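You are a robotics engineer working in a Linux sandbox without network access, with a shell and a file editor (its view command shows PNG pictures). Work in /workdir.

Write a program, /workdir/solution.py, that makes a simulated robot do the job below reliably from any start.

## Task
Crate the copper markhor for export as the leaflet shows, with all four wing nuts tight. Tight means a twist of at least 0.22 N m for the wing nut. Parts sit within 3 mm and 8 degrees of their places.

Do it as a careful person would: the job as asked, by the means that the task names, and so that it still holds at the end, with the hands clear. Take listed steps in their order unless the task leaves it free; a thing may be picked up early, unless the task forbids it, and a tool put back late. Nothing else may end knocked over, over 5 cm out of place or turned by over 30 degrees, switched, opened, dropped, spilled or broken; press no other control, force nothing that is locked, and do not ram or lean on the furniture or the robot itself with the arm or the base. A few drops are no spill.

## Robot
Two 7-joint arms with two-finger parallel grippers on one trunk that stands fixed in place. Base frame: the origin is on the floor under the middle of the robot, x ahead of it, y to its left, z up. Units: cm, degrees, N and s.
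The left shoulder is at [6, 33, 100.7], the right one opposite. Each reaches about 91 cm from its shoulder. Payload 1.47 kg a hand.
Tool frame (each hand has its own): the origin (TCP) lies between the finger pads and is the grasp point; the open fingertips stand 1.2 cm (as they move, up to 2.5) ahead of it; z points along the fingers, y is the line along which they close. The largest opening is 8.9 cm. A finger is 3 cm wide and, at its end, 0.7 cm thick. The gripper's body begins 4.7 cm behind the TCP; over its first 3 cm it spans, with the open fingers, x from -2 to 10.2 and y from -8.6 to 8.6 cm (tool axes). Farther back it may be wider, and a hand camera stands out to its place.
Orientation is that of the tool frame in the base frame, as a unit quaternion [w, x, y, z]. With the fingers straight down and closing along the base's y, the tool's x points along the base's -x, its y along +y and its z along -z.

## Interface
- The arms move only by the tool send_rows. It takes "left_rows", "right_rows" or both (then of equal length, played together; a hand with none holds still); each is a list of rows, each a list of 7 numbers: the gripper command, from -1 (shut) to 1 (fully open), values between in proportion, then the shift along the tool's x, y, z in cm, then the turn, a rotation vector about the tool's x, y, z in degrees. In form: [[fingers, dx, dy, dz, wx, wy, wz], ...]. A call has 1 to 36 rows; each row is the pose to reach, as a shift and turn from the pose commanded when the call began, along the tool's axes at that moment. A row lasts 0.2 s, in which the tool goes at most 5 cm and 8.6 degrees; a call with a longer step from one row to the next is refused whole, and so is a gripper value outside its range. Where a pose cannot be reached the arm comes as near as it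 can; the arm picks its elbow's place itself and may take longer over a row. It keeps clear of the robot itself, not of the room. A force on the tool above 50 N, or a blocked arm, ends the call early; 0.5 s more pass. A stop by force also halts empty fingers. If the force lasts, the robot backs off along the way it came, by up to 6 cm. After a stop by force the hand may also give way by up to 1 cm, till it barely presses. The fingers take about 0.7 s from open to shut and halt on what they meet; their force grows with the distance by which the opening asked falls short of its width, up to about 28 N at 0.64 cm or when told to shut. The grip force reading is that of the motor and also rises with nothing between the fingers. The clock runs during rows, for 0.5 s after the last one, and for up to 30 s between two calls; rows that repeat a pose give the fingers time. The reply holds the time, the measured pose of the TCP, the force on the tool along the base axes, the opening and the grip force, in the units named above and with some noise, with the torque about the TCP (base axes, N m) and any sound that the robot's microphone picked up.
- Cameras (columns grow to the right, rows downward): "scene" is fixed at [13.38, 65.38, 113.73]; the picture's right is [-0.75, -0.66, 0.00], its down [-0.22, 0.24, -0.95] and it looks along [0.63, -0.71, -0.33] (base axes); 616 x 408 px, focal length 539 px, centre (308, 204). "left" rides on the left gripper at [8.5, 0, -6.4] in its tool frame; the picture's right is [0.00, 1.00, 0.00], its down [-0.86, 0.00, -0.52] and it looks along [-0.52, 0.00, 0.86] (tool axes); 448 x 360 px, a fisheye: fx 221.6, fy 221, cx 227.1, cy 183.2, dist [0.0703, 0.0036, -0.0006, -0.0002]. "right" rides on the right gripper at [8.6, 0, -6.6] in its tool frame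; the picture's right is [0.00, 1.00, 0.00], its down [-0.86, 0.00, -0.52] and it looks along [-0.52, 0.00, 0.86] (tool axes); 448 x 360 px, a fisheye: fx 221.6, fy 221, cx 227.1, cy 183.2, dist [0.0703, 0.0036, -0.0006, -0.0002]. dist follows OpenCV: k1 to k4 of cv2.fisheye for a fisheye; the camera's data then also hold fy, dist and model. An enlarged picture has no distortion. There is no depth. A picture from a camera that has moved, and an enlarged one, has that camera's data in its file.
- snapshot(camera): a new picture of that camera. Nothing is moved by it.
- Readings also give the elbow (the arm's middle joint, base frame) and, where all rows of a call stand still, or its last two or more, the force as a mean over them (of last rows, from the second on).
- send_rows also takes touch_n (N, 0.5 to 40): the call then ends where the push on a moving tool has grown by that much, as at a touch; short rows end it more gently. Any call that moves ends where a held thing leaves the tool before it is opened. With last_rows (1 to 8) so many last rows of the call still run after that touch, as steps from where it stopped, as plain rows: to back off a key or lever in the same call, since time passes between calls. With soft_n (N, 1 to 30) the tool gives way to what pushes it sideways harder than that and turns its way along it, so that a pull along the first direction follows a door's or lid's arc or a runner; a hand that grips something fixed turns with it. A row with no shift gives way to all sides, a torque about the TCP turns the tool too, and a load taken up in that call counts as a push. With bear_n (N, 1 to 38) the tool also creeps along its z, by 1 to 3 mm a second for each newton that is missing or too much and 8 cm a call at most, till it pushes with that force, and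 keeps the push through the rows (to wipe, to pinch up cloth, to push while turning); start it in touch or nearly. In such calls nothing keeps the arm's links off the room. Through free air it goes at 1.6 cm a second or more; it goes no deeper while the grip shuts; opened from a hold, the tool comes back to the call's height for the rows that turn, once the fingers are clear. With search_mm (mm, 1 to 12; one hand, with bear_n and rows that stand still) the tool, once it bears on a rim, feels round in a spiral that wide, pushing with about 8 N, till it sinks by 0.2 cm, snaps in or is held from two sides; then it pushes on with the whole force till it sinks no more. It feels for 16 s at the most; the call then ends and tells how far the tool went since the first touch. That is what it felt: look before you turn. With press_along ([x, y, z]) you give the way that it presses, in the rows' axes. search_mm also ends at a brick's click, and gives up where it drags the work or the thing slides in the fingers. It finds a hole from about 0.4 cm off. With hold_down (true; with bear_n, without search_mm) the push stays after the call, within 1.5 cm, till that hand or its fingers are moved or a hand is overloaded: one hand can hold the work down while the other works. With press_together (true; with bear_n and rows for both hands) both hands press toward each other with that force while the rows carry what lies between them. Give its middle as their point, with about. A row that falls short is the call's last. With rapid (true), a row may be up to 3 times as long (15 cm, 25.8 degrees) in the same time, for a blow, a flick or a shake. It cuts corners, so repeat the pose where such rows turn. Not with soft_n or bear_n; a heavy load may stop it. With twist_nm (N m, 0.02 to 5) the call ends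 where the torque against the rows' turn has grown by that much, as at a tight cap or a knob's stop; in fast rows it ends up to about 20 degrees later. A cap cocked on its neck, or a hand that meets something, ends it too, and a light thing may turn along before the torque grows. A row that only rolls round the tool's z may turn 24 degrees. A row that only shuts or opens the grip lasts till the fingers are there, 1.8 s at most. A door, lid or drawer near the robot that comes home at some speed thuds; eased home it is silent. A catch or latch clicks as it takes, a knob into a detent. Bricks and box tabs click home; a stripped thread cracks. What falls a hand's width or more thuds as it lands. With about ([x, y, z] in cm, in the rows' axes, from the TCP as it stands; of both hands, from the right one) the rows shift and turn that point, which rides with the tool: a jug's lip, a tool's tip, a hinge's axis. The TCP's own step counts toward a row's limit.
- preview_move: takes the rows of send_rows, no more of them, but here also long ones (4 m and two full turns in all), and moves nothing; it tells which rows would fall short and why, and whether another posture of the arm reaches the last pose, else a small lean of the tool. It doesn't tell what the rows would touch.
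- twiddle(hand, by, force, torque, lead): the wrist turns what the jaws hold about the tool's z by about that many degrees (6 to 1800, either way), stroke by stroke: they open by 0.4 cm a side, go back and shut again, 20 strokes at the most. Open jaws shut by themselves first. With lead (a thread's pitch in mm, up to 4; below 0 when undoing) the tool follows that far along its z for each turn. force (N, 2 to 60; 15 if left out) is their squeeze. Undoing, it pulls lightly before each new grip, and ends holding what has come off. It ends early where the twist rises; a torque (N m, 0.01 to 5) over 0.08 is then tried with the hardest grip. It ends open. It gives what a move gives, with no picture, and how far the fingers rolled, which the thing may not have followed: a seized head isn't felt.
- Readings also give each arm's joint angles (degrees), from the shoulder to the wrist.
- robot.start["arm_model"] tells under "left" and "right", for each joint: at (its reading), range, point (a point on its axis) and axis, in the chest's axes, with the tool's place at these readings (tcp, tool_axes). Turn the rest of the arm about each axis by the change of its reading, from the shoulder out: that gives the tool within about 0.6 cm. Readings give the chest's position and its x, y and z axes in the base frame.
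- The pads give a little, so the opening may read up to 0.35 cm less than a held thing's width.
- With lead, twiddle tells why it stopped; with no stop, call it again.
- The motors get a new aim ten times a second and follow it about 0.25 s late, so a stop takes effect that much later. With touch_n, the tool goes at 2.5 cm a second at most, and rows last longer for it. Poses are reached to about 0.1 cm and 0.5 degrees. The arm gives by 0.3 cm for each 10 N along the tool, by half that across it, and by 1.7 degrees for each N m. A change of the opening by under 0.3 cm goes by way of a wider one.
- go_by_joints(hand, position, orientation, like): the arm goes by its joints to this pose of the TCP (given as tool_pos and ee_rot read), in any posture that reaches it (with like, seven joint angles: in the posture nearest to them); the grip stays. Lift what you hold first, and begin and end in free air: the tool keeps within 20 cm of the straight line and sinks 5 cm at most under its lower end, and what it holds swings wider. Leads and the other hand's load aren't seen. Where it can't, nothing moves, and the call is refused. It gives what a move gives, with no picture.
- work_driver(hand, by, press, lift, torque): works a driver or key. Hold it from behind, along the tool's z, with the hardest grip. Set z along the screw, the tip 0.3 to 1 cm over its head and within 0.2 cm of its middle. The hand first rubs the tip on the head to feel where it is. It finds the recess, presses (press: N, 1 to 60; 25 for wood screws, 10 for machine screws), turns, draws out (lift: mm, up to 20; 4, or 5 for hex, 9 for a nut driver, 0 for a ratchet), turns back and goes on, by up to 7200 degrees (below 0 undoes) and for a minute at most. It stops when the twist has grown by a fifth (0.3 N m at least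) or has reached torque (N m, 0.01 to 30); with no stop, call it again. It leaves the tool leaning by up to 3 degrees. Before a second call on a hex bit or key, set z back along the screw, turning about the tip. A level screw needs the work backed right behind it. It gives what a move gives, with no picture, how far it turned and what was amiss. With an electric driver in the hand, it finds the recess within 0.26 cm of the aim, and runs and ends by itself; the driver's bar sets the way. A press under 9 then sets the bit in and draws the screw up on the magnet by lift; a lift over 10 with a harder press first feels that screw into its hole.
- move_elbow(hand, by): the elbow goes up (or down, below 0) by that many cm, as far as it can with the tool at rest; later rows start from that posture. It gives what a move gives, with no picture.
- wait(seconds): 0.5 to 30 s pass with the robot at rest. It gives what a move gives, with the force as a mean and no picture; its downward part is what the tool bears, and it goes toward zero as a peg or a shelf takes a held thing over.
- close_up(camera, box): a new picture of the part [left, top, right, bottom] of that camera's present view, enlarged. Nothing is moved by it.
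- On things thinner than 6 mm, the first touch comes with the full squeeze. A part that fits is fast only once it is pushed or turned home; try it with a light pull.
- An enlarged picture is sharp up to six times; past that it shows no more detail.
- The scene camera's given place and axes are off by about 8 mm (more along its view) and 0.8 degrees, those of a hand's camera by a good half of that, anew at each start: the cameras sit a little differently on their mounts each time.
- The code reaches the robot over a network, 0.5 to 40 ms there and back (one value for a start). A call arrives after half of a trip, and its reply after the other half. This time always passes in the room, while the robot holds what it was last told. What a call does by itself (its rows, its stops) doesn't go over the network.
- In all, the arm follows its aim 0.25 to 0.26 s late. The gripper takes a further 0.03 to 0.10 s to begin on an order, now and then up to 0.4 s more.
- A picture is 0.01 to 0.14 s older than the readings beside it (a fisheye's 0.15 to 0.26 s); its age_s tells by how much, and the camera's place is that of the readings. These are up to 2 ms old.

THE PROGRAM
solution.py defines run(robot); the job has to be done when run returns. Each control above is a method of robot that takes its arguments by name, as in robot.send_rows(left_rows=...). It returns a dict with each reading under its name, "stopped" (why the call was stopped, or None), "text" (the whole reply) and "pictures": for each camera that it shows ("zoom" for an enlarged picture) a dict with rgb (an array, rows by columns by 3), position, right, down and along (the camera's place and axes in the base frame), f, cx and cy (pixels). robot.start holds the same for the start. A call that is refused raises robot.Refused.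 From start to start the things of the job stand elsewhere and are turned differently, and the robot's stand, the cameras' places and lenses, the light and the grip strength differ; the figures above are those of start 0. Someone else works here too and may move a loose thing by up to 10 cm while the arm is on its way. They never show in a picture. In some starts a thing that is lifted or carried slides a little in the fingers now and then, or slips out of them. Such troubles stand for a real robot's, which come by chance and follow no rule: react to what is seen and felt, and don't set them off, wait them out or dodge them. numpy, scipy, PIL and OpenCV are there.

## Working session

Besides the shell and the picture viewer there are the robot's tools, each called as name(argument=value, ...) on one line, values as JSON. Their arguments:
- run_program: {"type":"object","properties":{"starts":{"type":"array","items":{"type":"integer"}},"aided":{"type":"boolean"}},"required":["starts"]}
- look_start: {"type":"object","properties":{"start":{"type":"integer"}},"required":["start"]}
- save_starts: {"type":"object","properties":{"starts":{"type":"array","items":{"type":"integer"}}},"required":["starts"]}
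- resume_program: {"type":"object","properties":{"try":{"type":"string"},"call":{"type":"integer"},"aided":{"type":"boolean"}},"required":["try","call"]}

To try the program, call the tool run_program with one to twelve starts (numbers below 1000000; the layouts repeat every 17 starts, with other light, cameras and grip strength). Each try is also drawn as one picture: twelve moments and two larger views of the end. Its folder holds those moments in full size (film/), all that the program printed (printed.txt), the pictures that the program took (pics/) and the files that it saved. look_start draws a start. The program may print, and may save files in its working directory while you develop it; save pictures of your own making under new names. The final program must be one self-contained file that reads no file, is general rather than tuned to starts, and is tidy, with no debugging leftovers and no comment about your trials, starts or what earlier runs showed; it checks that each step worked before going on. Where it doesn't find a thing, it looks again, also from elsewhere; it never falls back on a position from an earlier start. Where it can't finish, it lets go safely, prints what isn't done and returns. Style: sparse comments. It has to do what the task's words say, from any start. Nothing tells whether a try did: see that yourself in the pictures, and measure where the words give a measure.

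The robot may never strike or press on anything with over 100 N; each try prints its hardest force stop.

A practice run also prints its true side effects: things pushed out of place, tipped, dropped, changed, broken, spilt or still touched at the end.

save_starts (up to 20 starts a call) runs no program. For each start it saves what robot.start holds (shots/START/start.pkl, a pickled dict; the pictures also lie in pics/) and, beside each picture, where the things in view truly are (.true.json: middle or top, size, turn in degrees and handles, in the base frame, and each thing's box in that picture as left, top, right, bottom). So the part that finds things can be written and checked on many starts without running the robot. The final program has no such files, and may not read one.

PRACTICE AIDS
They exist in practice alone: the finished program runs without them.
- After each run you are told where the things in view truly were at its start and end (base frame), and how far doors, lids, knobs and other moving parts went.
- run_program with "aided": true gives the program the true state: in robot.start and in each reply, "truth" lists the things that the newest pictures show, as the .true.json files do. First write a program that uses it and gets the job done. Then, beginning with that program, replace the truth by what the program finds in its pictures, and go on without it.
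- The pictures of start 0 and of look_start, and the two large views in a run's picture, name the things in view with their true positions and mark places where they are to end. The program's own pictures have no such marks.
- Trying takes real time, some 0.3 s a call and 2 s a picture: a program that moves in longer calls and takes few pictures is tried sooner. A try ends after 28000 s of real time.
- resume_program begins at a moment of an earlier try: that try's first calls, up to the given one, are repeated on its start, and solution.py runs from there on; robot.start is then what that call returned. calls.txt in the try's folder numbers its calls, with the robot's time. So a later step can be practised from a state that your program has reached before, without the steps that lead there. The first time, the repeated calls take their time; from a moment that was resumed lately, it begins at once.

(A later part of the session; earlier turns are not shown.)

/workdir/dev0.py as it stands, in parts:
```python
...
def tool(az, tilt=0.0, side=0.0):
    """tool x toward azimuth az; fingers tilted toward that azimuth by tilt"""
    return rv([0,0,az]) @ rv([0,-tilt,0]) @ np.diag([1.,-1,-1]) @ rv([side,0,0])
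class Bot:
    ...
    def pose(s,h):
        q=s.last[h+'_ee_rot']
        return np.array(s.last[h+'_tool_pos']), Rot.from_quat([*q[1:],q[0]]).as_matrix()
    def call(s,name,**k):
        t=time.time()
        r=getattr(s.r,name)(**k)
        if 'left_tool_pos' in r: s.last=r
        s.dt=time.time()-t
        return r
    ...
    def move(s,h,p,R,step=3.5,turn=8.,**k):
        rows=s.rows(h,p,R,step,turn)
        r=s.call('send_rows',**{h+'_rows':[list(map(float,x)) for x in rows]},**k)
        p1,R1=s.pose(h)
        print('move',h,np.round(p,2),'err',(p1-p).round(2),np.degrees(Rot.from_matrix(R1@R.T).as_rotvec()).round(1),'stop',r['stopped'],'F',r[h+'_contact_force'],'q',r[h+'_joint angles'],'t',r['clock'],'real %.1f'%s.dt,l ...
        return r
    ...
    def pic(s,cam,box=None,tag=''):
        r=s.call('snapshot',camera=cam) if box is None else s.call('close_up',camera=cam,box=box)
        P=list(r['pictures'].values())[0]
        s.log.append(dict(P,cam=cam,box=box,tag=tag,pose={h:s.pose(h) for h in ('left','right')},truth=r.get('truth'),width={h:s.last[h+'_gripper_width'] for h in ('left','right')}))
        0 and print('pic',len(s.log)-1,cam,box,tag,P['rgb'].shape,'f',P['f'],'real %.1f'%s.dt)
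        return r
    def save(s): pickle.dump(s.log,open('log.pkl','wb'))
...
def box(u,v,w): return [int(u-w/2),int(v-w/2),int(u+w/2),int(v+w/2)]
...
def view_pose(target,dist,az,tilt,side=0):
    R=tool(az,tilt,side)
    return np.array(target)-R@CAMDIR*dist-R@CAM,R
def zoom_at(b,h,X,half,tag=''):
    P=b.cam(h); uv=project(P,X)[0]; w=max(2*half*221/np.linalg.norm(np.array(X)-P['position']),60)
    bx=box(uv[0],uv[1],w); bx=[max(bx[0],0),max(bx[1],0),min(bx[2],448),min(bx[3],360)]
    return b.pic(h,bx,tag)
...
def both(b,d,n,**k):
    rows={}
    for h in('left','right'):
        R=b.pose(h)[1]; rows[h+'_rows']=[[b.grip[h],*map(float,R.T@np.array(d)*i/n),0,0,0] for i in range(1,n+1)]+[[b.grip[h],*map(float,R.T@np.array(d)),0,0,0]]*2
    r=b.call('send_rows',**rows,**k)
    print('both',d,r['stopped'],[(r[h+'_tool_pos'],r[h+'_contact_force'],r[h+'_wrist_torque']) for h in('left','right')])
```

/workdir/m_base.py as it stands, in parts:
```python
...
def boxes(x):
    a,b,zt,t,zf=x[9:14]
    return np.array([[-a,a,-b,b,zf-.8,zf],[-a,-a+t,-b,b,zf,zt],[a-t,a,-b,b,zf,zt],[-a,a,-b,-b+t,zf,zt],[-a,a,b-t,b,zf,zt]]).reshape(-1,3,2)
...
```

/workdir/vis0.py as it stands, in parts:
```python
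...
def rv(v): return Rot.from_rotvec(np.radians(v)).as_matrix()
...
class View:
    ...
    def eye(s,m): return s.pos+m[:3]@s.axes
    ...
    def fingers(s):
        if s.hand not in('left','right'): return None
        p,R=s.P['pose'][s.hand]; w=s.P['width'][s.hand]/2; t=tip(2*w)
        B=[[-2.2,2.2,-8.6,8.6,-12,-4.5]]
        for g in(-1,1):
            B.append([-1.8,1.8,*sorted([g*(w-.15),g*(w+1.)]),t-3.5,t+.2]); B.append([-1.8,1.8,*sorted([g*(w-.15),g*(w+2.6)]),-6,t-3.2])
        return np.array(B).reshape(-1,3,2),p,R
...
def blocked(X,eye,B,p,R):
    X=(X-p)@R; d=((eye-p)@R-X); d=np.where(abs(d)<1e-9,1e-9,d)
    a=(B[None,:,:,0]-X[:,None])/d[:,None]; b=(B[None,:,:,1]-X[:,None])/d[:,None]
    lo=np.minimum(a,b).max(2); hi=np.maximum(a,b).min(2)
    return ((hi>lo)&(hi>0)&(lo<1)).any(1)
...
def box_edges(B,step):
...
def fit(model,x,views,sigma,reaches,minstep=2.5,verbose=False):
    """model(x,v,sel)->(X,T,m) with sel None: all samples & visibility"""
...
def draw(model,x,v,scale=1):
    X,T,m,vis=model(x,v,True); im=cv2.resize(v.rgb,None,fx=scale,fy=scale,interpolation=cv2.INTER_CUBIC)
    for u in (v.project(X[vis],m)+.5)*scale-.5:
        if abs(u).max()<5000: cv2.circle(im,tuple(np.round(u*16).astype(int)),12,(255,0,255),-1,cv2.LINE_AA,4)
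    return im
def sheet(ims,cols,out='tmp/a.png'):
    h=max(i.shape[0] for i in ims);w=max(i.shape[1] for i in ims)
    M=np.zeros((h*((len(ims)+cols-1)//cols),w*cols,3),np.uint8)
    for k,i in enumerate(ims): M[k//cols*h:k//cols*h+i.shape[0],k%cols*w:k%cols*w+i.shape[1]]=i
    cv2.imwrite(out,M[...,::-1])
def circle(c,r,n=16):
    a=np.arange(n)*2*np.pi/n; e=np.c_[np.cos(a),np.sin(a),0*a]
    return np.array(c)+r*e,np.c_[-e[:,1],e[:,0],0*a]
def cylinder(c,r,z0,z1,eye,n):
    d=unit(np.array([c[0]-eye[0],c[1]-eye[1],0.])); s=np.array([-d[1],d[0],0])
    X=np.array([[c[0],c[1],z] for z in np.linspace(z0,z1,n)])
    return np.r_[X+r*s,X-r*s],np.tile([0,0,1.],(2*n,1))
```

run_program(starts=[0])

```text
start 0: the program ran to its end; ended at 57 s after 66 calls; force stops 0; side effects: cr pallet is still touched; picture: runs/007_start0/film.png
truly, at the start (base frame, cm): foam bed middle [59.7, 5.6, 75.6], turned -99.0 degrees; copper markhor miniature middle [60.2, -9.6, 76.0], turned 9.0 degrees; grooved post middle [55.4, 22.3, 77.7], turned -68.0 degrees; grooved post middle [67.2, 19.1, 77.7], turned -64.0 degrees; grooved post middle [69.4, 13.8, 77.7], turned -74.0 degrees; grooved post middle [57.6, 12.8, 77.7], turned -64.0 degrees; long slat middle [73.5, 25.0, 75.8], turned -90.0 degrees; long slat middle [77.0, 25.0, 75.8], turned -90.0 degrees; long slat middle [80.5, 25.0, 75.8], turned -90.0 degrees; long slat middle [86.1, 18.8, 75.8], turned -73.0 degrees; short slat middle [56.0, 31.5, 75.8], turned -90.0 degrees; short slat middle [59.5, 31.5, 75.8], turned -90.0 degrees; short slat middle [63.0, 31.5, 75.8], turned -90.0 degrees; short slat middle [66.5, 31.5, 75.8], turned -90.0 degrees; crate lid middle [72.8, -35.5, 75.2],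 turned -99.0 degrees; wing nut middle [61.1, -23.6, 74.9], turned -92.0 degrees
truly, at the end (base frame, cm): foam bed middle [59.7, 5.6, 75.6], turned -99.0 degrees; copper markhor miniature middle [60.2, -9.6, 76.0], turned 9.0 degrees; grooved post middle [55.4, 22.3, 77.7], turned -68.0 degrees; grooved post middle [67.2, 19.1, 77.7], turned -64.0 degrees; grooved post middle [69.4, 13.8, 77.7], turned -74.0 degrees; grooved post middle [57.6, 12.8, 77.7], turned -64.0 degrees; long slat middle [73.5, 25.0, 75.8], turned -90.0 degrees; long slat middle [77.0, 25.0, 75.8], turned -90.0 degrees; long slat middle [80.5, 25.0, 75.8], turned -90.0 degrees; long slat middle [86.1, 18.8, 75.8], turned -73.0 degrees; short slat middle [56.0, 31.5, 75.8], turned -90.0 degrees; short slat middle [59.5, 31.5, 75.8], turned -90.0 degrees; short slat middle [63.0, 31.5, 75.8], turned -90.0 degrees; short slat middle [66.5, 31.5, 75.8], turned -90.0 degrees; crate lid middle [72.8, -35.5, 75.2], turned -99.0 degrees; wing nut middle [61.1, -23.6, 74.9], turned -92.0 degrees
-0.08 -0.06] [-0.2 -0.   0. ] stop None F [0.1, 0.9, -0.5] q [17.1, 31.8, 14.1, 96.8, 7.0, 15.8, -53.2] t 28.1 real 1.3 []
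move left [65.49 -1.39 90.95] err [ 0.1  -0.04 -0.03] [-0.1  0.  -0. ] stop None F [-0.3, -0.1, 1.4] q [45.4, 31.9, -8.1, 113.6, 35.5, -21.7, -19.1] t 30.3 real 0.9 []
move left [70.22 -0.83 93.17] err [-0.03 -0.07 -0.08] [ 0.3  0.1 -0.1] stop None F [0.1, 0.5, 0.2] q [70.8, 46.2, -52.7, 90.8, 48.8, 27.7, 15.8] t 31.9 real 0.7 []
move left [57.1  14.69 94.03] err [0.04 0.27 0.03] [-0.1 -0.2 -0. ] stop None F [-1.0, 0.0, 0.3] q [109.1, 15.3, -87.8, 133.5, 26.6, 16.8, -8.0] t 34.4 real 1.1 []
move left [49.94 15.95 90.11] err [ 0.05 -0.03  0.15] [-0.2  0.3  0.1] stop None F [0.1, 0.1, -0.4] q [92.5, 17.9, -62.0, 162.7, 13.6, -46.8, 15.7] t 35.8 real 0.6 []
move left [72.1  25.69 92.03] err [ 0.06 -0.06  0.02] [ 0.2 -0.1 -0.2] stop None F [-0.7, 0.5, -0.2] q [-18.9, 25.6, 26.5, 106.9, -21.5, 19.9, 10.3] t 38.3 real 1.1 []
move left [52.27 31.   89.12] err [-0.12 -0.19 -0.1 ] [ 0.  -0.2  0. ] stop None F [0.2, -0.5, -0.5] q [61.0, 10.5, -58.0, 164.5, -3.2, -45.2, 11.5] t 40.6 real 0.9 []
move left [69.06  4.41 93.  ] err [-0.09 -0.06 -0.06] [-0.1  0.2  0. ] stop None F [-0.3, 0.3, -0.2] q [39.6, 59.2, -42.4, 41.0, 35.6, 88.5, 3.4] t 46.0 real 1.4 []
move left [69.06  4.41 84.  ] err [ 0.2  -0.06  0.11] [-0.2  0.1  0. ] stop None F [0.2, 0.2, -0.3] q [44.2, 62.4, -43.7, 53.0, 39.3, 76.6, -0.5] t 47.3 real 0.9 []
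move left [69.06  4.41 84.  ] err [0.02 0.1  0.06] [ 0.2 -0.4  0. ] stop None F [-0.1, -0.5, 0.3] q [45.3, 61.6, -44.1, 55.2, 39.0, 75.4, -0.8] t 48.0 real 0.5 []
0.59 27.7 [-0.8, -0.2, 0.8]
move right [ 81.26 -14.41  92.91] err [-16.33 -10.81   5.76] [-1.2  5.2 -2.1] stop None F [-0.2, 0.6, 0.1] q [16.3, 65.2, -73.5, 24.0, -110.2, -92.4, 161.3] t 51.0 real 1.5 []
move right [ 81.26 -14.41  83.91] err [-16.16 -10.6   14.56] [-1.1  5.1 -2.1] stop None F [-1.1, 1.1, -0.2] q [17.0, 65.2, -73.9, 25.1, -109.8, -91.9, 160.8] t 51.8 real 0.9 []
move right [ 81.26 -14.41  83.91] err [-16.02 -10.47  14.25] [-1.   5.  -1.9] stop None F [-0.8, 0.3, 0.1] q [19.5, 66.6, -82.3, 29.2, -102.5, -92.8, 158.2] t 52.8 real 0.7 []
0.0 22.6 [0.1, -0.8, -0.5]
both [0, 0, 0] None [([69.03, 4.47, 84.03], [0.5, 0.8, 0.0], [-0.04, -0.03, -0.05]), ([65.2, -24.89, 98.25], [-0.3, 0.1, -0.6], [0.01, 0.0, -0.02])]
both [0, 0, 0.5] None [([68.91, 4.48, 84.4], [0.2, -0.3, -2.7], [0.04, -0.03, -0.03]), ([65.09, -24.74, 98.65], [0.0, 0.7, 0.9], [0.02, -0.01, -0.03])]
```

```bash
cd /workdir; d=runs/007_start0; head -10 $d/printed.txt | cut -c1-200; python3 - <<'EOF'
from vis0 import *
L=pickle.load(open('runs/007_start0/log.pkl','rb'))
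print([(i,P['tag']) for i,P in enumerate(L)])
sheet([L[i]['rgb'] for i in (1,2,5,8,24,25,28,32,37)],3)
EOF
```

```text
move right [ 48 -25 104] err [ 0.03 -0.12  0.01] [ 0.2 -0.1 -0.2] stop None F [0.0, 0.1, -0.3] q [16.1, -10.1, -5.0, 115.8, -0.8, 74.1, -78.4] t 3.0 real 1.4 []
move right [ 50 -25 104] err [0.   0.12 0.04] [-0.   0.1  0. ] stop None F [0.8, 0.2, 0.5] q [11.4, -6.1, -0.9, 111.5, -0.1, 74.7, -9.5] t 5.3 real 0.9 []
move left [ 48  25 106] err [ 0.09 -0.04  0.08] [-0.1  0.2 -0. ] stop None F [-0.4, 0.2, 0.8] q [43.6, -11.4, -29.7, 111.9, -5.6, 78.3, -74.3] t 8.2 real 1.5 []
move left [ 50  35 106] err [-0.09  0.1  -0.14] [-0.1 -0.2 -0. ] stop None F [0.5, -0.3, -0.1] q [28.4, -18.2, -28.0, 120.9, -7.5, 65.2, -6.6] t 11.0 real 1.0 []
move right [ 56.04 -14.    89.03] err [-0.19 -0.23 -0.17] [-0.4 -0.2  0.2] stop None F [0.4, -0.2, 1.7] q [14.5, 5.7, 5.4, 134.2, -46.1, 15.0, 61.6] t 12.7 real 1.2 []
move right [ 52.14 -24.6   85.35] err [-0.03  0.27  0.13] [ 0.1 -0.1 -0.3] stop None F [0.3, 0.9, 0.3] q [20.5, 33.3, -36.9, 146.4, -57.3, -72.4, 17.4] t 16.1 real 1.3 []
move right [ 64.1  -32.69  91.03] err [ 0.14 -0.1  -0.23] [ 0.2 -0.2  0.1] stop None F [0.2, 0.4, -0.1] q [30.0, 35.7, -52.7, 95.5, -119.5, -44.1, 121.0] t 17.9 real 0.7 []
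move right [ 59.22 -26.93  88.04] err [-0.01 -0.04  0.19] [-0.   0.4 -0.1] stop None F [0.4, -1.5, 0.5] q [86.9, 66.0, -91.8, 123.7, -101.8, -24.1, 168.4] t 19.7 real 0.8 []
move right [ 50 -35 104] err [ 0.04  0.07 -0.04] [0.  0.1 0. ] stop None F [-0.6, 0.5, -0.1] q [49.1, 38.6, -88.3, 89.7, -133.7, -82.9, 130.0] t 22.1 real 1.2 []
move left [71.68 -3.65 94.03] err [0.14 0.06 0.09] [0.1 0.1 0.3] stop None F [-0.2, 0.8, 0.2] q [41.3, 39.3, -15.4, 79.0, 6.3, 32.5, 7.8] t 25.4 real 1.9 []
[(0, 'over'), (1, 'markhor'), (2, 'nut'), (3, 'over'), (4, 'markhor'), (5, 'nut'), (6, 'over'), (7, 'lid'), (8, 'lid'), (9, 'nut'), (10, 'over'), (11, 'lid'), (12, 'lid'), (13, 'nut'), (14, 'base'), (15, 'base'), (16, 'base'), (17, 'base'), (18, 'base'), (19, 'base'), (20, 'base'), (21, 'base'), (22, 'over'), (23, 'foam'), (24, 'post'), (25, 'post'), (26, 'over'), (27, 'foam'), (28, 'post'), (29, 'post'), (30, 'over'), (31, 'long'), (32, 'short'), (33, 'over'), (34, 'long'), (35, 'short'), (36, '')]Traceback (most recent call last):
  File "<stdin>", line 4, in <module>
IndexError: list index out of range
```

View /workdir/tmp/a.png

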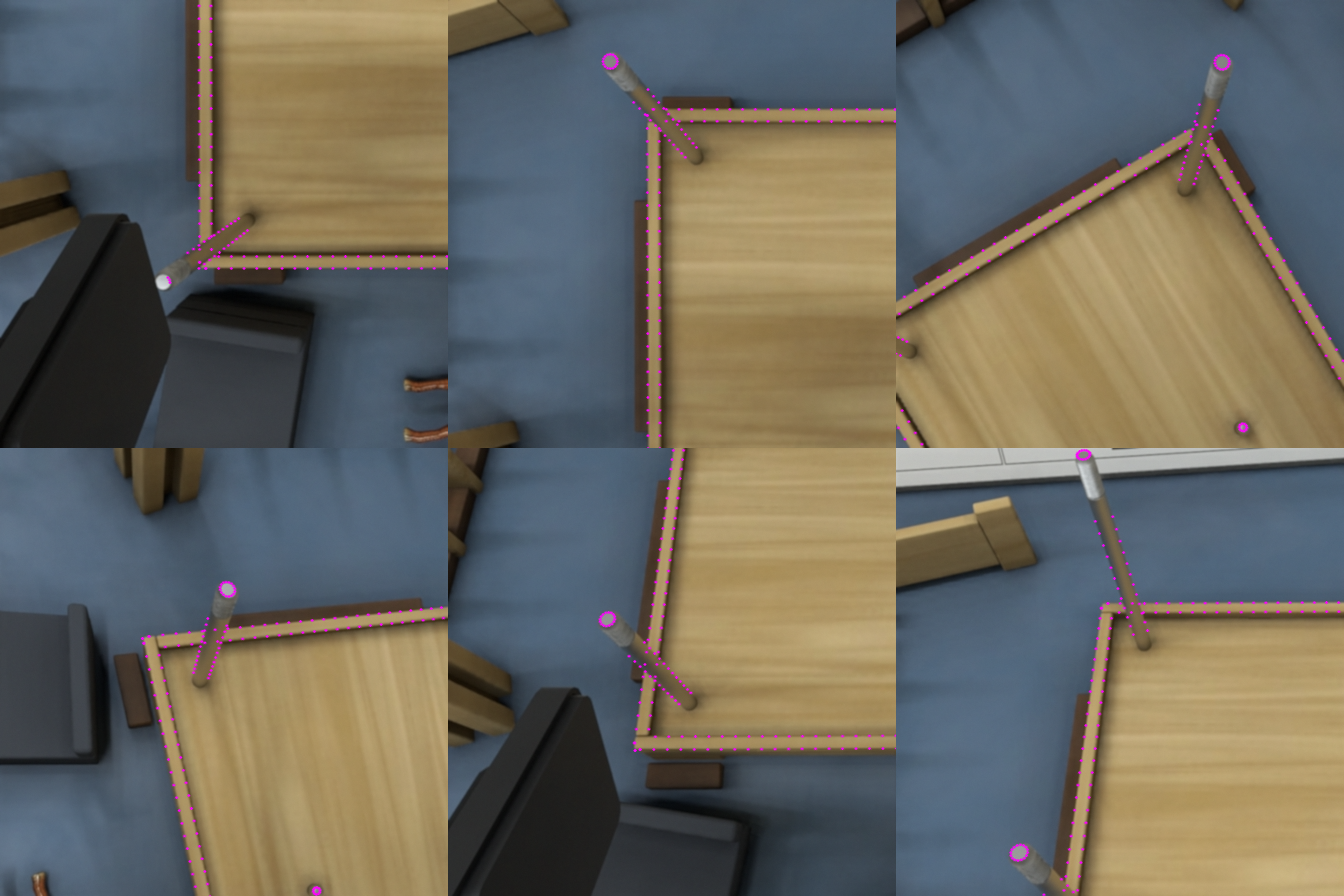

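```bash
cd /workdir; python3 - <<'EOF'
from vis0 import *
L=pickle.load(open('runs/007_start0/log.pkl','rb'))
sheet([L[i]['rgb'] for i in (1,2,5,8,24,27,28,32,35)],3,'tmp/b.png')
EOF
```

```text
(no output)
```

View /workdir/tmp/b.png

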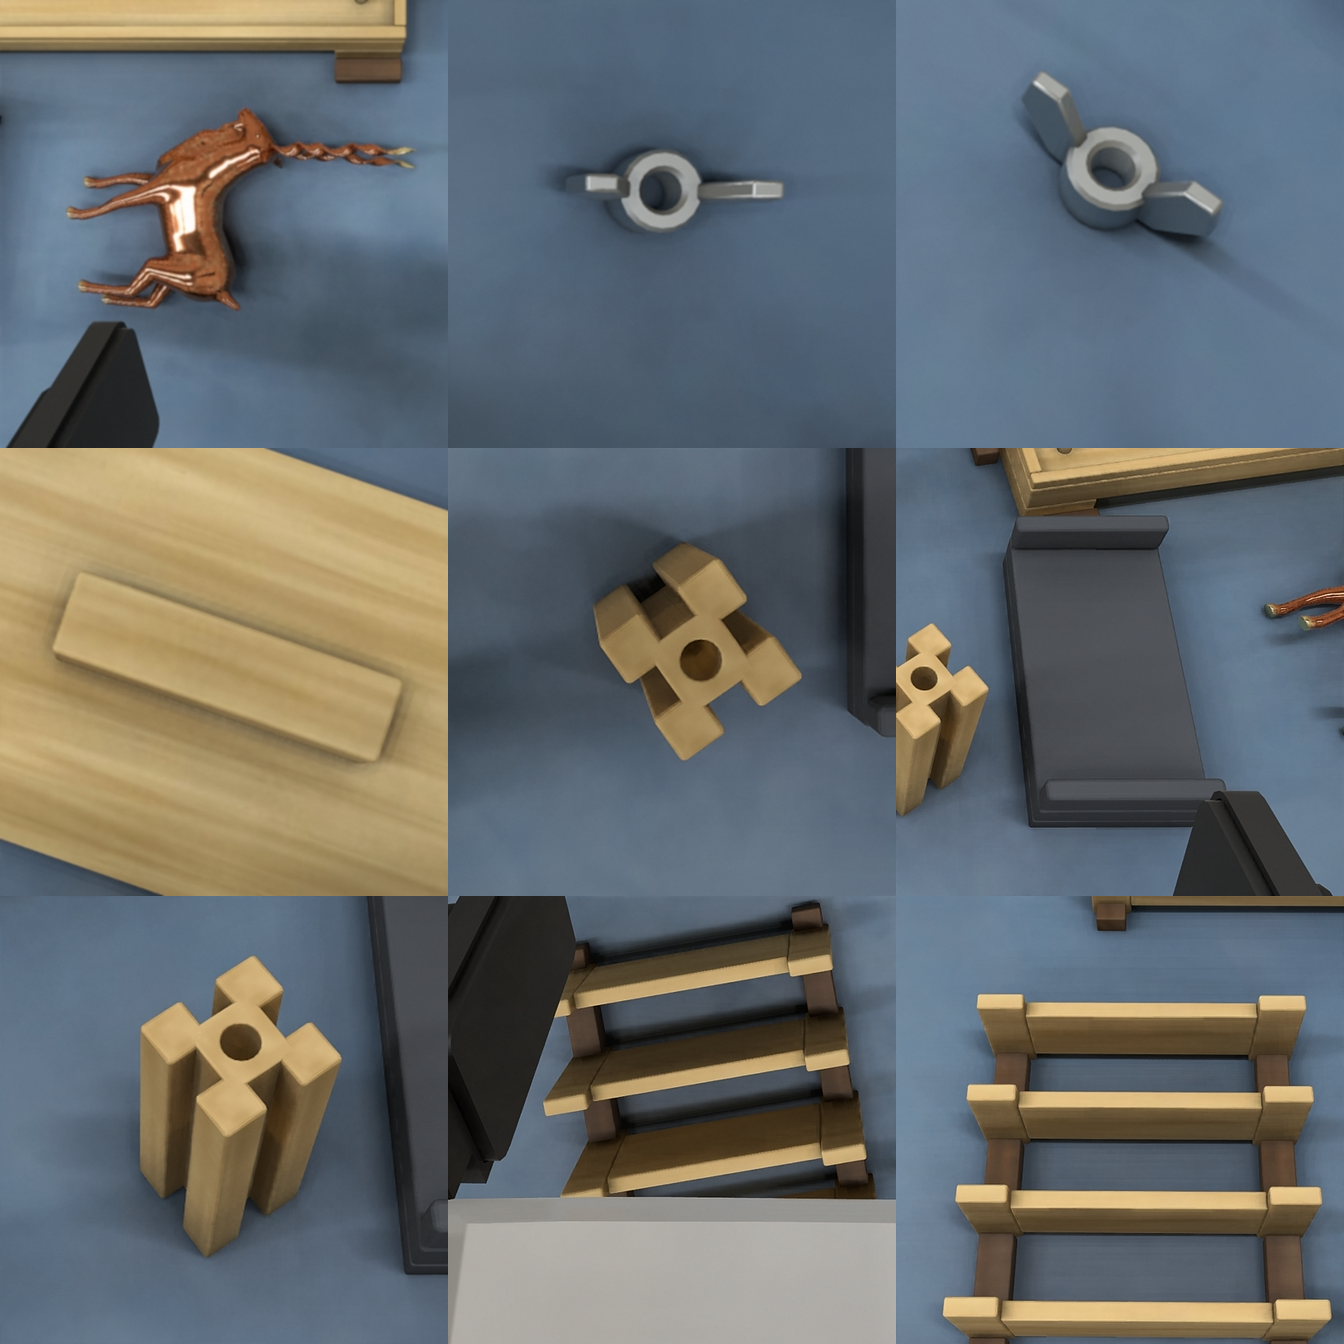

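```bash
cd /workdir; cat > m_parts.py <<'EOF'
from vis0 import *
np.set_printoptions(suppress=True,linewidth=160)
L=pickle.load(open('runs/007_start0/log.pkl','rb'))
MOUNT={'right':np.array([-0.13,0.51,0.07,-0.07,0.05,-0.1]),'left':np.zeros(6)}
def mk(boxes,x,step,extra=None,cal=False,keep=None):
    idx,U,T0,N=box_edges(boxes(x),step)
    if keep is not None:
        B=boxes(x); k=keep(B[idx,:,0]+U*(B[idx,:,1]-B[idx,:,0])); idx,U,T0,N=idx[k],U[k],T0[k],N[k]
    def model(x,v,full):
        m=x[-6:] if cal else MOUNT[v.hand]; p=np.array([x[0],x[1],74]); R=rv([0,0,x[2]]); B=boxes(x); eye=v.eye(m); e=(eye-p)@R
        X=B[idx,:,0]+U*(B[idx,:,1]-B[idx,:,0]); T=T0; nud=N.sum(1)*.02
        if extra:
            for Y,S in extra(x,e): X=np.r_[X,Y];T=np.r_[T,S];nud=np.r_[nud,np.tile([0,0,.02],(len(Y),1))]
        vis=None
        if full: vis=~blocked(X+nud,e,B,np.zeros(3),np.eye(3))&~blocked(X@R.T+p,eye,*v.fingers())
        return X@R.T+p,T@R.T,m,vis
    return model
def views(*t): return [View(P) for P in L if P['tag'] in t]
ims=[]
def go(name,boxes,x,sig,V,step,extra=None,reach=[.5,.3,.2,.15,.1,.1],show=(0,),**k):
    model=mk(boxes,np.array(x,float),step,extra,**k); x,obs,e,C=fit(model,x,V,sig,reach)
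    print(name,x.round(3),'med %.3f'%np.median(abs(e)))
    for i in show: ims.append(draw(model,x,V[i]))
    return x
def pal(x):
    a,b,zt,t,zf=8.19,11.17,2.57,.47,2
    return np.array([[-a,a,-b,b,zf-.8,zf],[-a,-a+t,-b,b,zf,zt],[a-t,a,-b,b,zf,zt],[-a,a,-b,-b+t,zf,zt],[-a,a,b-t,b,zf,zt]]).reshape(-1,3,2)
def rods(x,e):
    for i in(-1,1):
        for j in(-1,1):
            c=[i*6.35,j*9.33,11.51]; yield circle(c,.19); yield cylinder(c,.29,3,9,e,12)
x=go('pallet-left',pal,[75.4,-4.94,0,0,0,0,0,0,0],[1,1,1,1,1,1,1,1,1],views('base'),.5,rods,[1,.6,.4,.3,.2,.1,.1],cal=True,keep=lambda X:X[:,2]>2.5,show=())
MOUNT['left']=x[-6:]
def post(x):
    a,g,c,h=x[3:7]
    return np.array([[-c,c,-c,c,0,h]]+[[*sorted([i*g,i*a]),*sorted([j*g,j*a]),0,h] for i in(-1,1) for j in(-1,1)]).reshape(-1,3,2)
V=views('post')
for p,vs in(([57.6,12.8,-64],V[::2]),([67.2,19.1,-64],V[1::2])):
    go('post',post,p+[1.3,.4,.6,7.4,.36],[1,1,5,.1,.1,.1,.3,.1],vs,.2,lambda x,e:[circle([0,0,x[6]],x[7])],reach=[.3,.2,.15,.1,.1],show=())
def slat(x):
    l,t,h,tab,top,bot=x[3:9]
    return np.array([[-l,l,-t,t,bot,top],[-l,-l+tab,-t,t,0,h],[l-tab,l,-t,t,0,h]]).reshape(-1,3,2)
go('short',slat,[63,31.5,-90,5.65,.3,3.7,1.6,3.3,.4],[1,1,3,.2,.1,.3,.3,.3,.3],views('short'),.25,reach=[.3,.2,.15,.1,.1],show=(1,))
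go('long',slat,[73.5,25,-90,8.65,.3,3.7,1.6,3.3,.4],[1,1,3,.2,.1,.3,.3,.3,.3],views('long'),.25,reach=[.3,.2,.15,.1,.1],show=(1,))
def foam(x):
    a,b,h,t,H=x[3:8]
    return np.array([[-a,a,-b,b,0,h],[-a,a,-b,-b+t,0,H],[-a,a,b-t,b,0,H]]).reshape(-1,3,2)
go('foam',foam,[59.7,5.6,-99,2.8,5.4,2.1,.7,3.3],[1,1,3,.2,.2,.5,.3,.3],views('foam'),.3,show=(1,))
def lid(x):
    a,b,h,c,d,H=x[3:9]
    return np.array([[-a,a,-b,b,0,h],[-c,c,-d,d,0,H]]).reshape(-1,3,2)
go('lid',lid,[72.8,-35.5,-99,10.7,7.7,.8,4.5,1.2,2.4,9.35,6.35,.42],[1,1,3,.2,.2,.5,.5,.3,.3,.2,.2,.2],views('lid'),.4,lambda x,e:[circle([i*x[9],j*x[10],x[5]],x[11],10) for i in(-1,1) for j in(-1,1)],show=(2,))
def nutb(x): return np.array([[-.01,.01,-.01,.01,0,.01]]).reshape(-1,3,2)
def nut(x,e):
    yield circle([0,0,x[3]],x[4],24); yield circle([0,0,x[3]],x[5],16)
    for i in(-1,1):
        for j in(-1,1):
            yield np.array([[i*u,j*x[7],x[6]] for u in(1.15,1.25,1.35)]),np.tile([1.,0,0],(3,1))
        yield np.array([[i*x[8],u,x[9]] for u in(-.05,0,.05)]),np.tile([0,1.,0],(3,1))
go('nut',nutb,[61.1,-23.6,-92,.8,.68,.38,1.8,.13,1.7,1.45],[1,1,5,.3,.1,.1,.2,.1,.1,.3],views('nut'),1,nut,reach=[.2,.15,.1,.1],show=(1,3))
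print(MOUNT)
sheet(ims,3)
EOF
python3 m_parts.py
```

```text
pallet-left [75.56  -4.913 -0.238 -0.275  0.233 -1.039  0.359  0.261  0.074] med 0.046
post [ 57.62   13.003 -64.728   1.247   0.384   0.668   7.366   0.361] med 0.010
post [ 67.105  19.021 -64.618   1.255   0.371   0.676   7.394   0.361] med 0.010
short [ 63.105  31.536 -90.183   5.573   0.283   3.463   1.563   2.976   0.084] med 0.007
long [ 73.563  25.065 -90.178   8.586   0.295   3.465   1.568   2.97    0.435] med 0.006
foam [ 59.704   5.757 -99.09    2.77    5.314   1.871   0.625   3.217] med 0.037
lid [ 72.696 -35.601 -99.238  10.756   7.715   0.271   4.39    1.362   1.799   9.442   6.404   0.361] med 0.011
nut [ 61.098 -23.597 -91.864   0.863   0.616   0.391   1.81    0.125   1.61    1.172] med 0.029
{'right': array([-0.13,  0.51,  0.07, -0.07,  0.05, -0.1 ]), 'left': array([-0.27531052,  0.23279844, -1.03881096,  0.35853048,  0.26077684,  0.0735232 ])}
```

View /workdir/tmp/a.png

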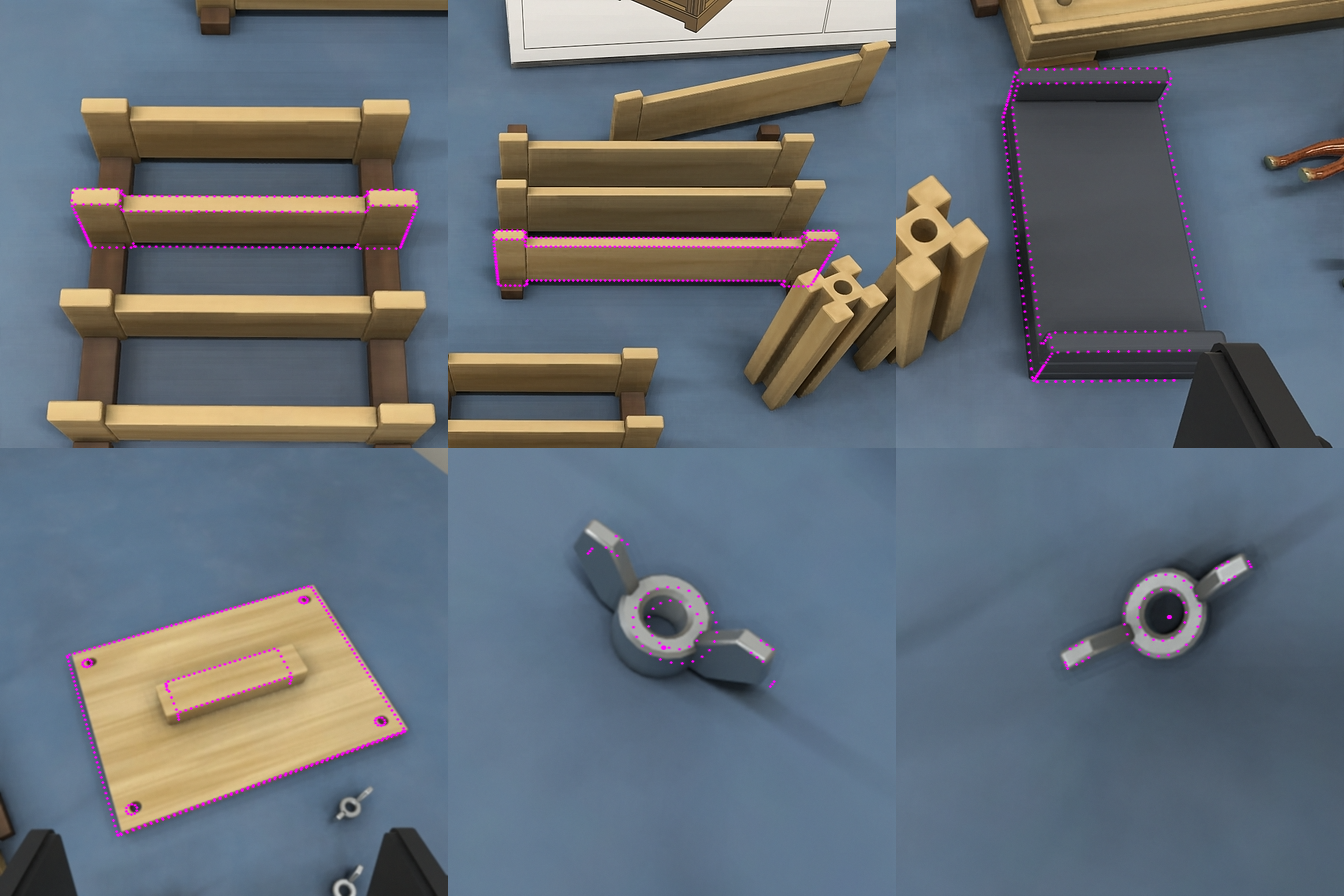

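```bash
cd /workdir; cat >> dev0.py <<'EOF'
def fk(M,q):
    R=np.eye(3); t=np.array([0,0,100.7]); ax=[];pt=[]
    for i in range(7):
        a=np.array(M['axis'][i]); a=a/np.linalg.norm(a); c=np.array(M['point'][i]); ax.append(R@a); pt.append(R@c+t)
        Q=rv(a*(q[i]-M['at'][i])); t=t+R@(c-Q@c); R=R@Q
    return R@np.array(M['tcp'])+t,R@np.array(M['tool_axes']).T,np.array(ax),np.array(pt)
def ik(M,h,p,R):
    sg=1 if h=='right' else -1
    az=np.degrees(np.arctan2(p[1]+33*sg,p[0]-6)); ta=np.degrees(np.arctan2(R[1,0],R[0,0]))
    q=np.array([sg*az,30,0,90,0,55,sg*(az-ta)]); W=np.array([1,1,.5,1,.5,1,1])
    for it in range(80):
        p1,R1,ax,pt=fk(M,q)
        e=np.r_[p-p1,20*Rot.from_matrix(R@R1.T).as_rotvec()]
        J=np.r_[np.cross(ax,p1-pt).T,20*ax.T]*W
        N=J.T@np.linalg.inv(J@J.T+.5*np.eye(6)); z=-np.radians(q)*np.array([0,0,1,0,1,0,0])*.3*(it<60)
        d=W*(N@e+z-N@J@z); q=q+np.degrees(d*min(1,.3/abs(d).max()))
    return q,np.linalg.norm(e)
def joints(b,h,p,R):
    q,e=ik(b.r.start['arm_model'][h],h,np.array(p,float),R); o=Rot.from_matrix(R).as_quat()
    r=b.call('go_by_joints',hand=h,position=list(map(float,p)),orientation=[float(o[3]),*map(float,o[:3])],like=list(map(float,q)))
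    p1,R1=b.pose(h)
    print('joints',h,q.round(0),round(e,2),'->',r[h+'_joint angles'],'err',(p1-p).round(2),np.degrees(Rot.from_matrix(R1@R.T).as_rotvec()).round(1),r['stopped'],'t',r['clock'],'real %.1f'%b.dt)
EOF
cat dev0.py > solution.py; cat >> solution.py <<'EOF'
def run(robot):
    b=Bot(robot)
    joints(b,'right',[50,-30,104],tool(10,10))
    joints(b,'left',[50,35,106],tool(-10,10))
    C=np.array([75.4,-5,77])
    for az,tilt,side,d in [(-20,31,0,27),(-80,31,22,27),(-20,50,0,27),(20,31,-20,27)]:
        joints(b,'left',*view_pose(C,d,az,tilt,side))
        b.pic('left',tag='early')
        out=[]
        for i in range(4):
            r=b.call('wait',seconds=.5); out.append(r['left_tool_pos'])
        print(out)
        b.pic('left',tag='base'); zoom_at(b,'left',C,16,'base')
    for d in ([.1,0,0],[.1,0,0],[.05,0,0],[0,.05,0],[0,-.1,0],[0,0,.1],[0,0,0],[0,0,0],[0,0,0]):
        p,R=b.pose('left'); r=b.call('send_rows',left_rows=[[1,*d,0,0,0]]*2); print(d,(R.T@(b.pose('left')[0]-p)).round(2))
    b.fingers('left',-.5); b.fingers('right',-.5)
    for h,p,R in(('left',[69.06,4.41,82.5],tool(-10,0)),('right',[81.76,-14.29,82.5],tool(14,22))):
        p=np.array(p)-R[:,2]*1.5
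        joints(b,h,p+[0,0,9],R); b.move(h,p,R); b.move(h,p,R)
        r=b.fingers(h,-1); print(r[h+'_gripper_width'],r[h+'_gripper_force'],r[h+'_contact_force'])
    both(b,[0,0,0],3)
    both(b,[0,0,1.5],6,touch_n=12)
    b.pic('scene',[200,170,400,290])
    both(b,[0,0,-1.5],6,touch_n=12)
    b.save()
EOF
```

```text
(no output)
```

run_program(starts=[0])

```text
start 0: the program ran to its end; ended at 58 s after 57 calls; force stops 0; side effects: cr pallet is still touched; picture: runs/008_start0/film.png
truly, at the start (base frame, cm): foam bed middle [59.7, 5.6, 75.6], turned -99.0 degrees; copper markhor miniature middle [60.2, -9.6, 76.0], turned 9.0 degrees; grooved post middle [55.4, 22.3, 77.7], turned -68.0 degrees; grooved post middle [67.2, 19.1, 77.7], turned -64.0 degrees; grooved post middle [69.4, 13.8, 77.7], turned -74.0 degrees; grooved post middle [57.6, 12.8, 77.7], turned -64.0 degrees; long slat middle [73.5, 25.0, 75.8], turned -90.0 degrees; long slat middle [77.0, 25.0, 75.8], turned -90.0 degrees; long slat middle [80.5, 25.0, 75.8], turned -90.0 degrees; long slat middle [86.1, 18.8, 75.8], turned -73.0 degrees; short slat middle [56.0, 31.5, 75.8], turned -90.0 degrees; short slat middle [59.5, 31.5, 75.8], turned -90.0 degrees; short slat middle [63.0, 31.5, 75.8], turned -90.0 degrees; short slat middle [66.5, 31.5, 75.8], turned -90.0 degrees; crate lid middle [72.8, -35.5, 75.2], turned -99.0 degrees; wing nut middle [61.1, -23.6, 74.9], turned -92.0 degrees
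truly, at the end (base frame, cm): foam bed middle [59.7, 5.6, 75.6], turned -99.0 degrees; copper markhor miniature middle [60.2, -9.6, 76.0], turned 9.0 degrees; grooved post middle [55.4, 22.3, 77.7], turned -68.0 degrees; grooved post middle [67.2, 19.1, 77.7], turned -64.0 degrees; grooved post middle [69.4, 13.8, 77.7], turned -74.0 degrees; grooved post middle [57.6, 12.8, 77.7], turned -64.0 degrees; long slat middle [73.5, 25.0, 75.8], turned -90.0 degrees; long slat middle [77.0, 25.0, 75.8], turned -90.0 degrees; long slat middle [80.5, 25.0, 75.8], turned -90.0 degrees; long slat middle [86.1, 18.8, 75.8], turned -73.0 degrees; short slat middle [56.0, 31.5, 75.8], turned -90.0 degrees; short slat middle [59.5, 31.5, 75.8], turned -90.0 degrees; short slat middle [63.0, 31.5, 75.8], turned -90.0 degrees; short slat middle [66.5, 31.5, 75.8], turned -90.0 degrees; crate lid middle [72.8, -35.5, 75.2], turned -99.0 degrees; wing nut middle [61.1, -23.6, 74.9], turned -92.0 degrees
94.03]]
joints left [ 18.  32.  12.  96.   9.  16. -55.] 0.0 -> [17.5, 31.6, 13.4, 96.7, 7.6, 16.0, -53.8] err [-0.    0.04  0.  ] [ 0.  -0.3  0. ] None t 15.1 real 1.0
[[68.7, -2.77, 92.98], [68.69, -2.77, 92.99], [68.69, -2.77, 92.99], [68.69, -2.77, 92.99]]
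joints left [ 55.  32. -26. 112.   4.  -9.  14.] 0.0 -> [54.5, 31.5, -25.0, 111.8, 8.2, -9.2, 9.9] err [-0.02  0.02  0.02] [ 0.1  0.1 -0. ] None t 21.4 real 1.2
[[66.65, -1.8, 91.8], [66.65, -1.8, 91.8], [66.65, -1.8, 91.8], [66.65, -1.8, 91.8]]
joints left [ 38.  32. -11.  94.  -9.  19.  52.] 0.0 -> [38.2, 32.3, -11.5, 94.3, -8.4, 18.8, 51.8] err [-0.    0.02  0.03] [-0.1  0.  -0.2] None t 27.1 real 0.7
[[70.24, -0.83, 93.15], [70.24, -0.84, 93.15], [70.24, -0.84, 93.15], [70.24, -0.84, 93.15]]
[0.1, 0, 0] [ 0.14 -0.02 -0.05]
[0.1, 0, 0] [-0.   -0.01  0.01]
[0.05, 0, 0] [0.14 0.05 0.01]
[0, 0.05, 0] [ 0.02 -0.   -0.  ]
[0, -0.1, 0] [-0.04 -0.08 -0.06]
[0, 0, 0.1] [-0.05 -0.03  0.1 ]
[0, 0, 0] [ 0.01  0.02 -0.01]
[0, 0, 0] [-0.01 -0.    0.01]
[0, 0, 0] [0. 0. 0.]
joints left [24. 54. -0. 43. -0. 84. 14.] 0.0 -> [23.9, 53.6, 1.2, 42.7, -0.9, 83.5, 14.7] err [ 0.02 -0.05  0.08] [-0.1 -0.1  0. ] None t 44.1 real 1.6
move left [69.06  4.41 84.  ] err [-0.11 -0.18 -0.07] [0.  0.  0.1] stop None F [0.4, 0.1, -1.1] q [23.9, 54.3, 1.2, 56.6, -1.0, 69.2, 15.0] t 45.4 real 0.8 []
move left [69.06  4.41 84.  ] err [0.06 0.07 0.  ] [-0.1 -0.1  0.1] stop None F [-0.2, 0.6, -0.3] q [23.7, 54.3, 1.2, 56.4, -1.0, 69.2, 14.8] t 46.1 real 0.5 []
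0.61 27.7 [0.0, -0.6, 0.3]
joints right [14. 51.  0. 55.  0. 52. -0.] 0.0 -> [13.1, 51.4, 1.6, 54.5, -1.6, 52.4, 0.5] err [-0.    0.04 -0.05] [-0.1  0.2 -0.1] None t 49.1 real 2.2
move right [ 81.21 -14.43  83.89] err [-0.   -0.09  0.15] [0.2 0.1 0.1] stop None F [-0.1, -0.8, 0.0] q [12.8, 55.7, 1.7, 61.6, -1.5, 40.7, 0.4] t 50.6 real 1.2 []
move right [ 81.21 -14.43  83.89] err [ 0.04  0.05 -0.03] [0.2 0.1 0.1] stop None F [0.5, 0.4, -0.1] q [12.9, 56.0, 1.6, 61.3, -1.6, 40.6, 0.6] t 51.3 real 0.6 []
0.57 27.3 [-0.9, -0.6, -0.2]
both [0, 0, 0] None [([69.13, 4.51, 84.0], [0.0, 1.0, -0.3], [0.06, -0.01, -0.03]), ([81.18, -14.5, 83.81], [-0.1, -1.3, -0.2], [-0.01, 0.01, 0.0])]
both [0, 0, 1.5] None [([69.15, 4.64, 85.4], [0.6, -1.0, -0.9], [-0.09, -0.03, 0.01]), ([81.21, -14.33, 85.31], [-0.6, 2.0, -2.9], [-0.05, 0.0, 0.03])]
both [0, 0, -1.5] None [([69.11, 4.58, 84.0], [1.0, -2.1, -1.0], [-0.05, 0.01, -0.04]), ([81.22, -14.39, 83.81], [-1.4, -1.1, -0.9], [0.04, 0.04, 0.01])]
```

```bash
cd /workdir; d=$(ls -d runs/* | tail -1); echo $d; head -19 $d/printed.txt | cut -c1-220; cp $(ls $d/pics/*.png | tail -1) tmp/a.png
```

```text
runs/008_start0
joints right [  4. -15.  -0. 123.   1.  62.  -7.] 0.0 -> [5.6, -15.2, -2.2, 123.4, 0.8, 61.9, -6.7] err [-0.03 -0.07 -0.01] [ 0.2 -0.  -0.1] None t 3.6 real 2.3
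joints left [ -3. -15.  -1. 120.   2.  65. -14.] 0.0 -> [-1.8, -15.5, -1.8, 120.4, 2.0, 65.3, -14.2] err [-0.04  0.02 -0.03] [-0. -0. -0.] None t 7.0 real 2.2
joints left [34. 38. -5. 80. -5. 32. 14.] 0.0 -> [33.5, 38.4, -4.6, 79.2, -5.1, 32.3, 14.6] err [ 0.05 -0.03  0.03] [0.1 0.1 0.4] None t 8.8 real 1.2
[[71.75, -3.66, 94.03], [71.75, -3.66, 94.03], [71.75, -3.66, 94.03], [71.75, -3.66, 94.03]]
joints left [ 18.  32.  12.  96.   9.  16. -55.] 0.0 -> [17.5, 31.6, 13.4, 96.7, 7.6, 16.0, -53.8] err [-0.    0.04  0.  ] [ 0.  -0.3  0. ] None t 15.1 real 1.0
[[68.7, -2.77, 92.98], [68.69, -2.77, 92.99], [68.69, -2.77, 92.99], [68.69, -2.77, 92.99]]
joints left [ 55.  32. -26. 112.   4.  -9.  14.] 0.0 -> [54.5, 31.5, -25.0, 111.8, 8.2, -9.2, 9.9] err [-0.02  0.02  0.02] [ 0.1  0.1 -0. ] None t 21.4 real 1.2
[[66.65, -1.8, 91.8], [66.65, -1.8, 91.8], [66.65, -1.8, 91.8], [66.65, -1.8, 91.8]]
joints left [ 38.  32. -11.  94.  -9.  19.  52.] 0.0 -> [38.2, 32.3, -11.5, 94.3, -8.4, 18.8, 51.8] err [-0.    0.02  0.03] [-0.1  0.  -0.2] None t 27.1 real 0.7
[[70.24, -0.83, 93.15], [70.24, -0.84, 93.15], [70.24, -0.84, 93.15], [70.24, -0.84, 93.15]]
[0.1, 0, 0] [ 0.14 -0.02 -0.05]
[0.1, 0, 0] [-0.   -0.01  0.01]
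[0.05, 0, 0] [0.14 0.05 0.01]
[0, 0.05, 0] [ 0.02 -0.   -0.  ]
[0, -0.1, 0] [-0.04 -0.08 -0.06]
[0, 0, 0.1] [-0.05 -0.03  0.1 ]
[0, 0, 0] [ 0.01  0.02 -0.01]
[0, 0, 0] [-0.01 -0.    0.01]
[0, 0, 0] [0. 0. 0.]
```

View /workdir/tmp/a.png

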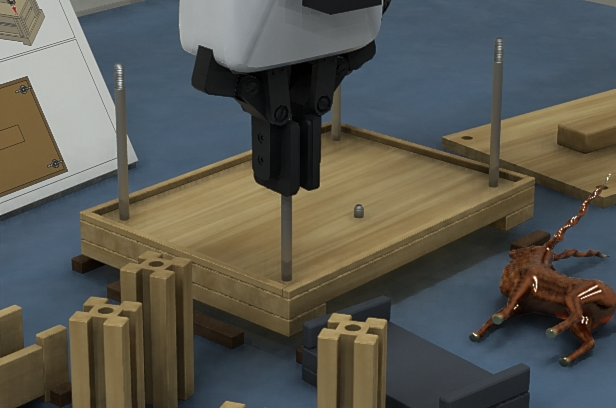

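```bash
cd /workdir; python3 - <<'EOF'
src=open('m_parts.py').read().split("x=go('pallet-left'")[0].replace('007_start0','008_start0')
exec(src)
for t in ('early','base'):
    x=go(t,pal,[75.4,-4.94,0,0,0,0,0,0,0],[1,1,1,1,1,1,1,1,1],views(t),.5,rods,[1,.6,.4,.3,.2,.1,.1],cal=True,keep=lambda X:X[:,2]>2.5,show=())
EOF
cat >> dev0.py <<'EOF'
def look(b,h,*a):
    joints(b,h,*view_pose(*a)); b.call('wait',seconds=.5)
EOF
cat dev0.py > solution.py; cat >> solution.py <<'EOF'
def run(robot):
    import io,contextlib
    b=Bot(robot)
    joints(b,'left',[50,40,106],tool(-10,10))
    joints(b,'right',[50,-30,104],tool(10,10))
    M=[60.2,-9.6,76]
    for az,tilt,side,d in [(0,31,0,26),(0,62,0,26),(0,-5,0,26),(0,31,32,26),(0,31,-32,26),(70,50,0,26),(-60,50,0,26)]:
        look(b,'right',M,d,az,tilt,side); zoom_at(b,'right',M,9.5,'markhor'); zoom_at(b,'right',[61.1,-23.6,75],3,'nut')
    M=[72.8,-35.5,75]
    for az,tilt,side,d in [(0,31,0,27),(0,60,0,27),(0,31,25,27),(0,31,-25,27)]:
        look(b,'right',M,d,az,tilt,side); zoom_at(b,'right',M,14,'lid'); zoom_at(b,'right',M,7,'lid')
    joints(b,'right',[50,-40,104],tool(10,10))
    M=[59.7,5.6,76]
    for az,tilt,side,d in [(0,31,0,26),(0,55,0,26),(-60,55,0,26),(0,31,-25,26)]:
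        look(b,'left',M,d,az,tilt,side); zoom_at(b,'left',M,7.5,'foam');zoom_at(b,'left',[57.6,12.8,79],4,'post')
    M=[66,29,76]
    for az,tilt,side,d in [(0,31,0,26),(0,58,0,26),(-70,55,0,26)]:
        look(b,'left',M,d,az,tilt,side); zoom_at(b,'left',[56,31.5,76],7.5,'short');zoom_at(b,'left',[73.5,25,76],10,'long')
    joints(b,'left',[70,20,106],tool(-10,50))
    joints(b,'left',[86,8,99],tool(-10,78)); b.call('wait',seconds=.5)
    b.pic('left',tag='leaf')
    for u in (200,245,290): b.pic('left',box(u,150,74),'leaf')
    b.save()
EOF
```

```text
early [75.514 -4.86  -0.615 -0.192  0.3   -0.961  0.495  0.525 -0.233] med 0.028
base [75.609 -4.934 -0.201 -0.238  0.084 -1.015  0.51   0.404  0.126] med 0.027
```

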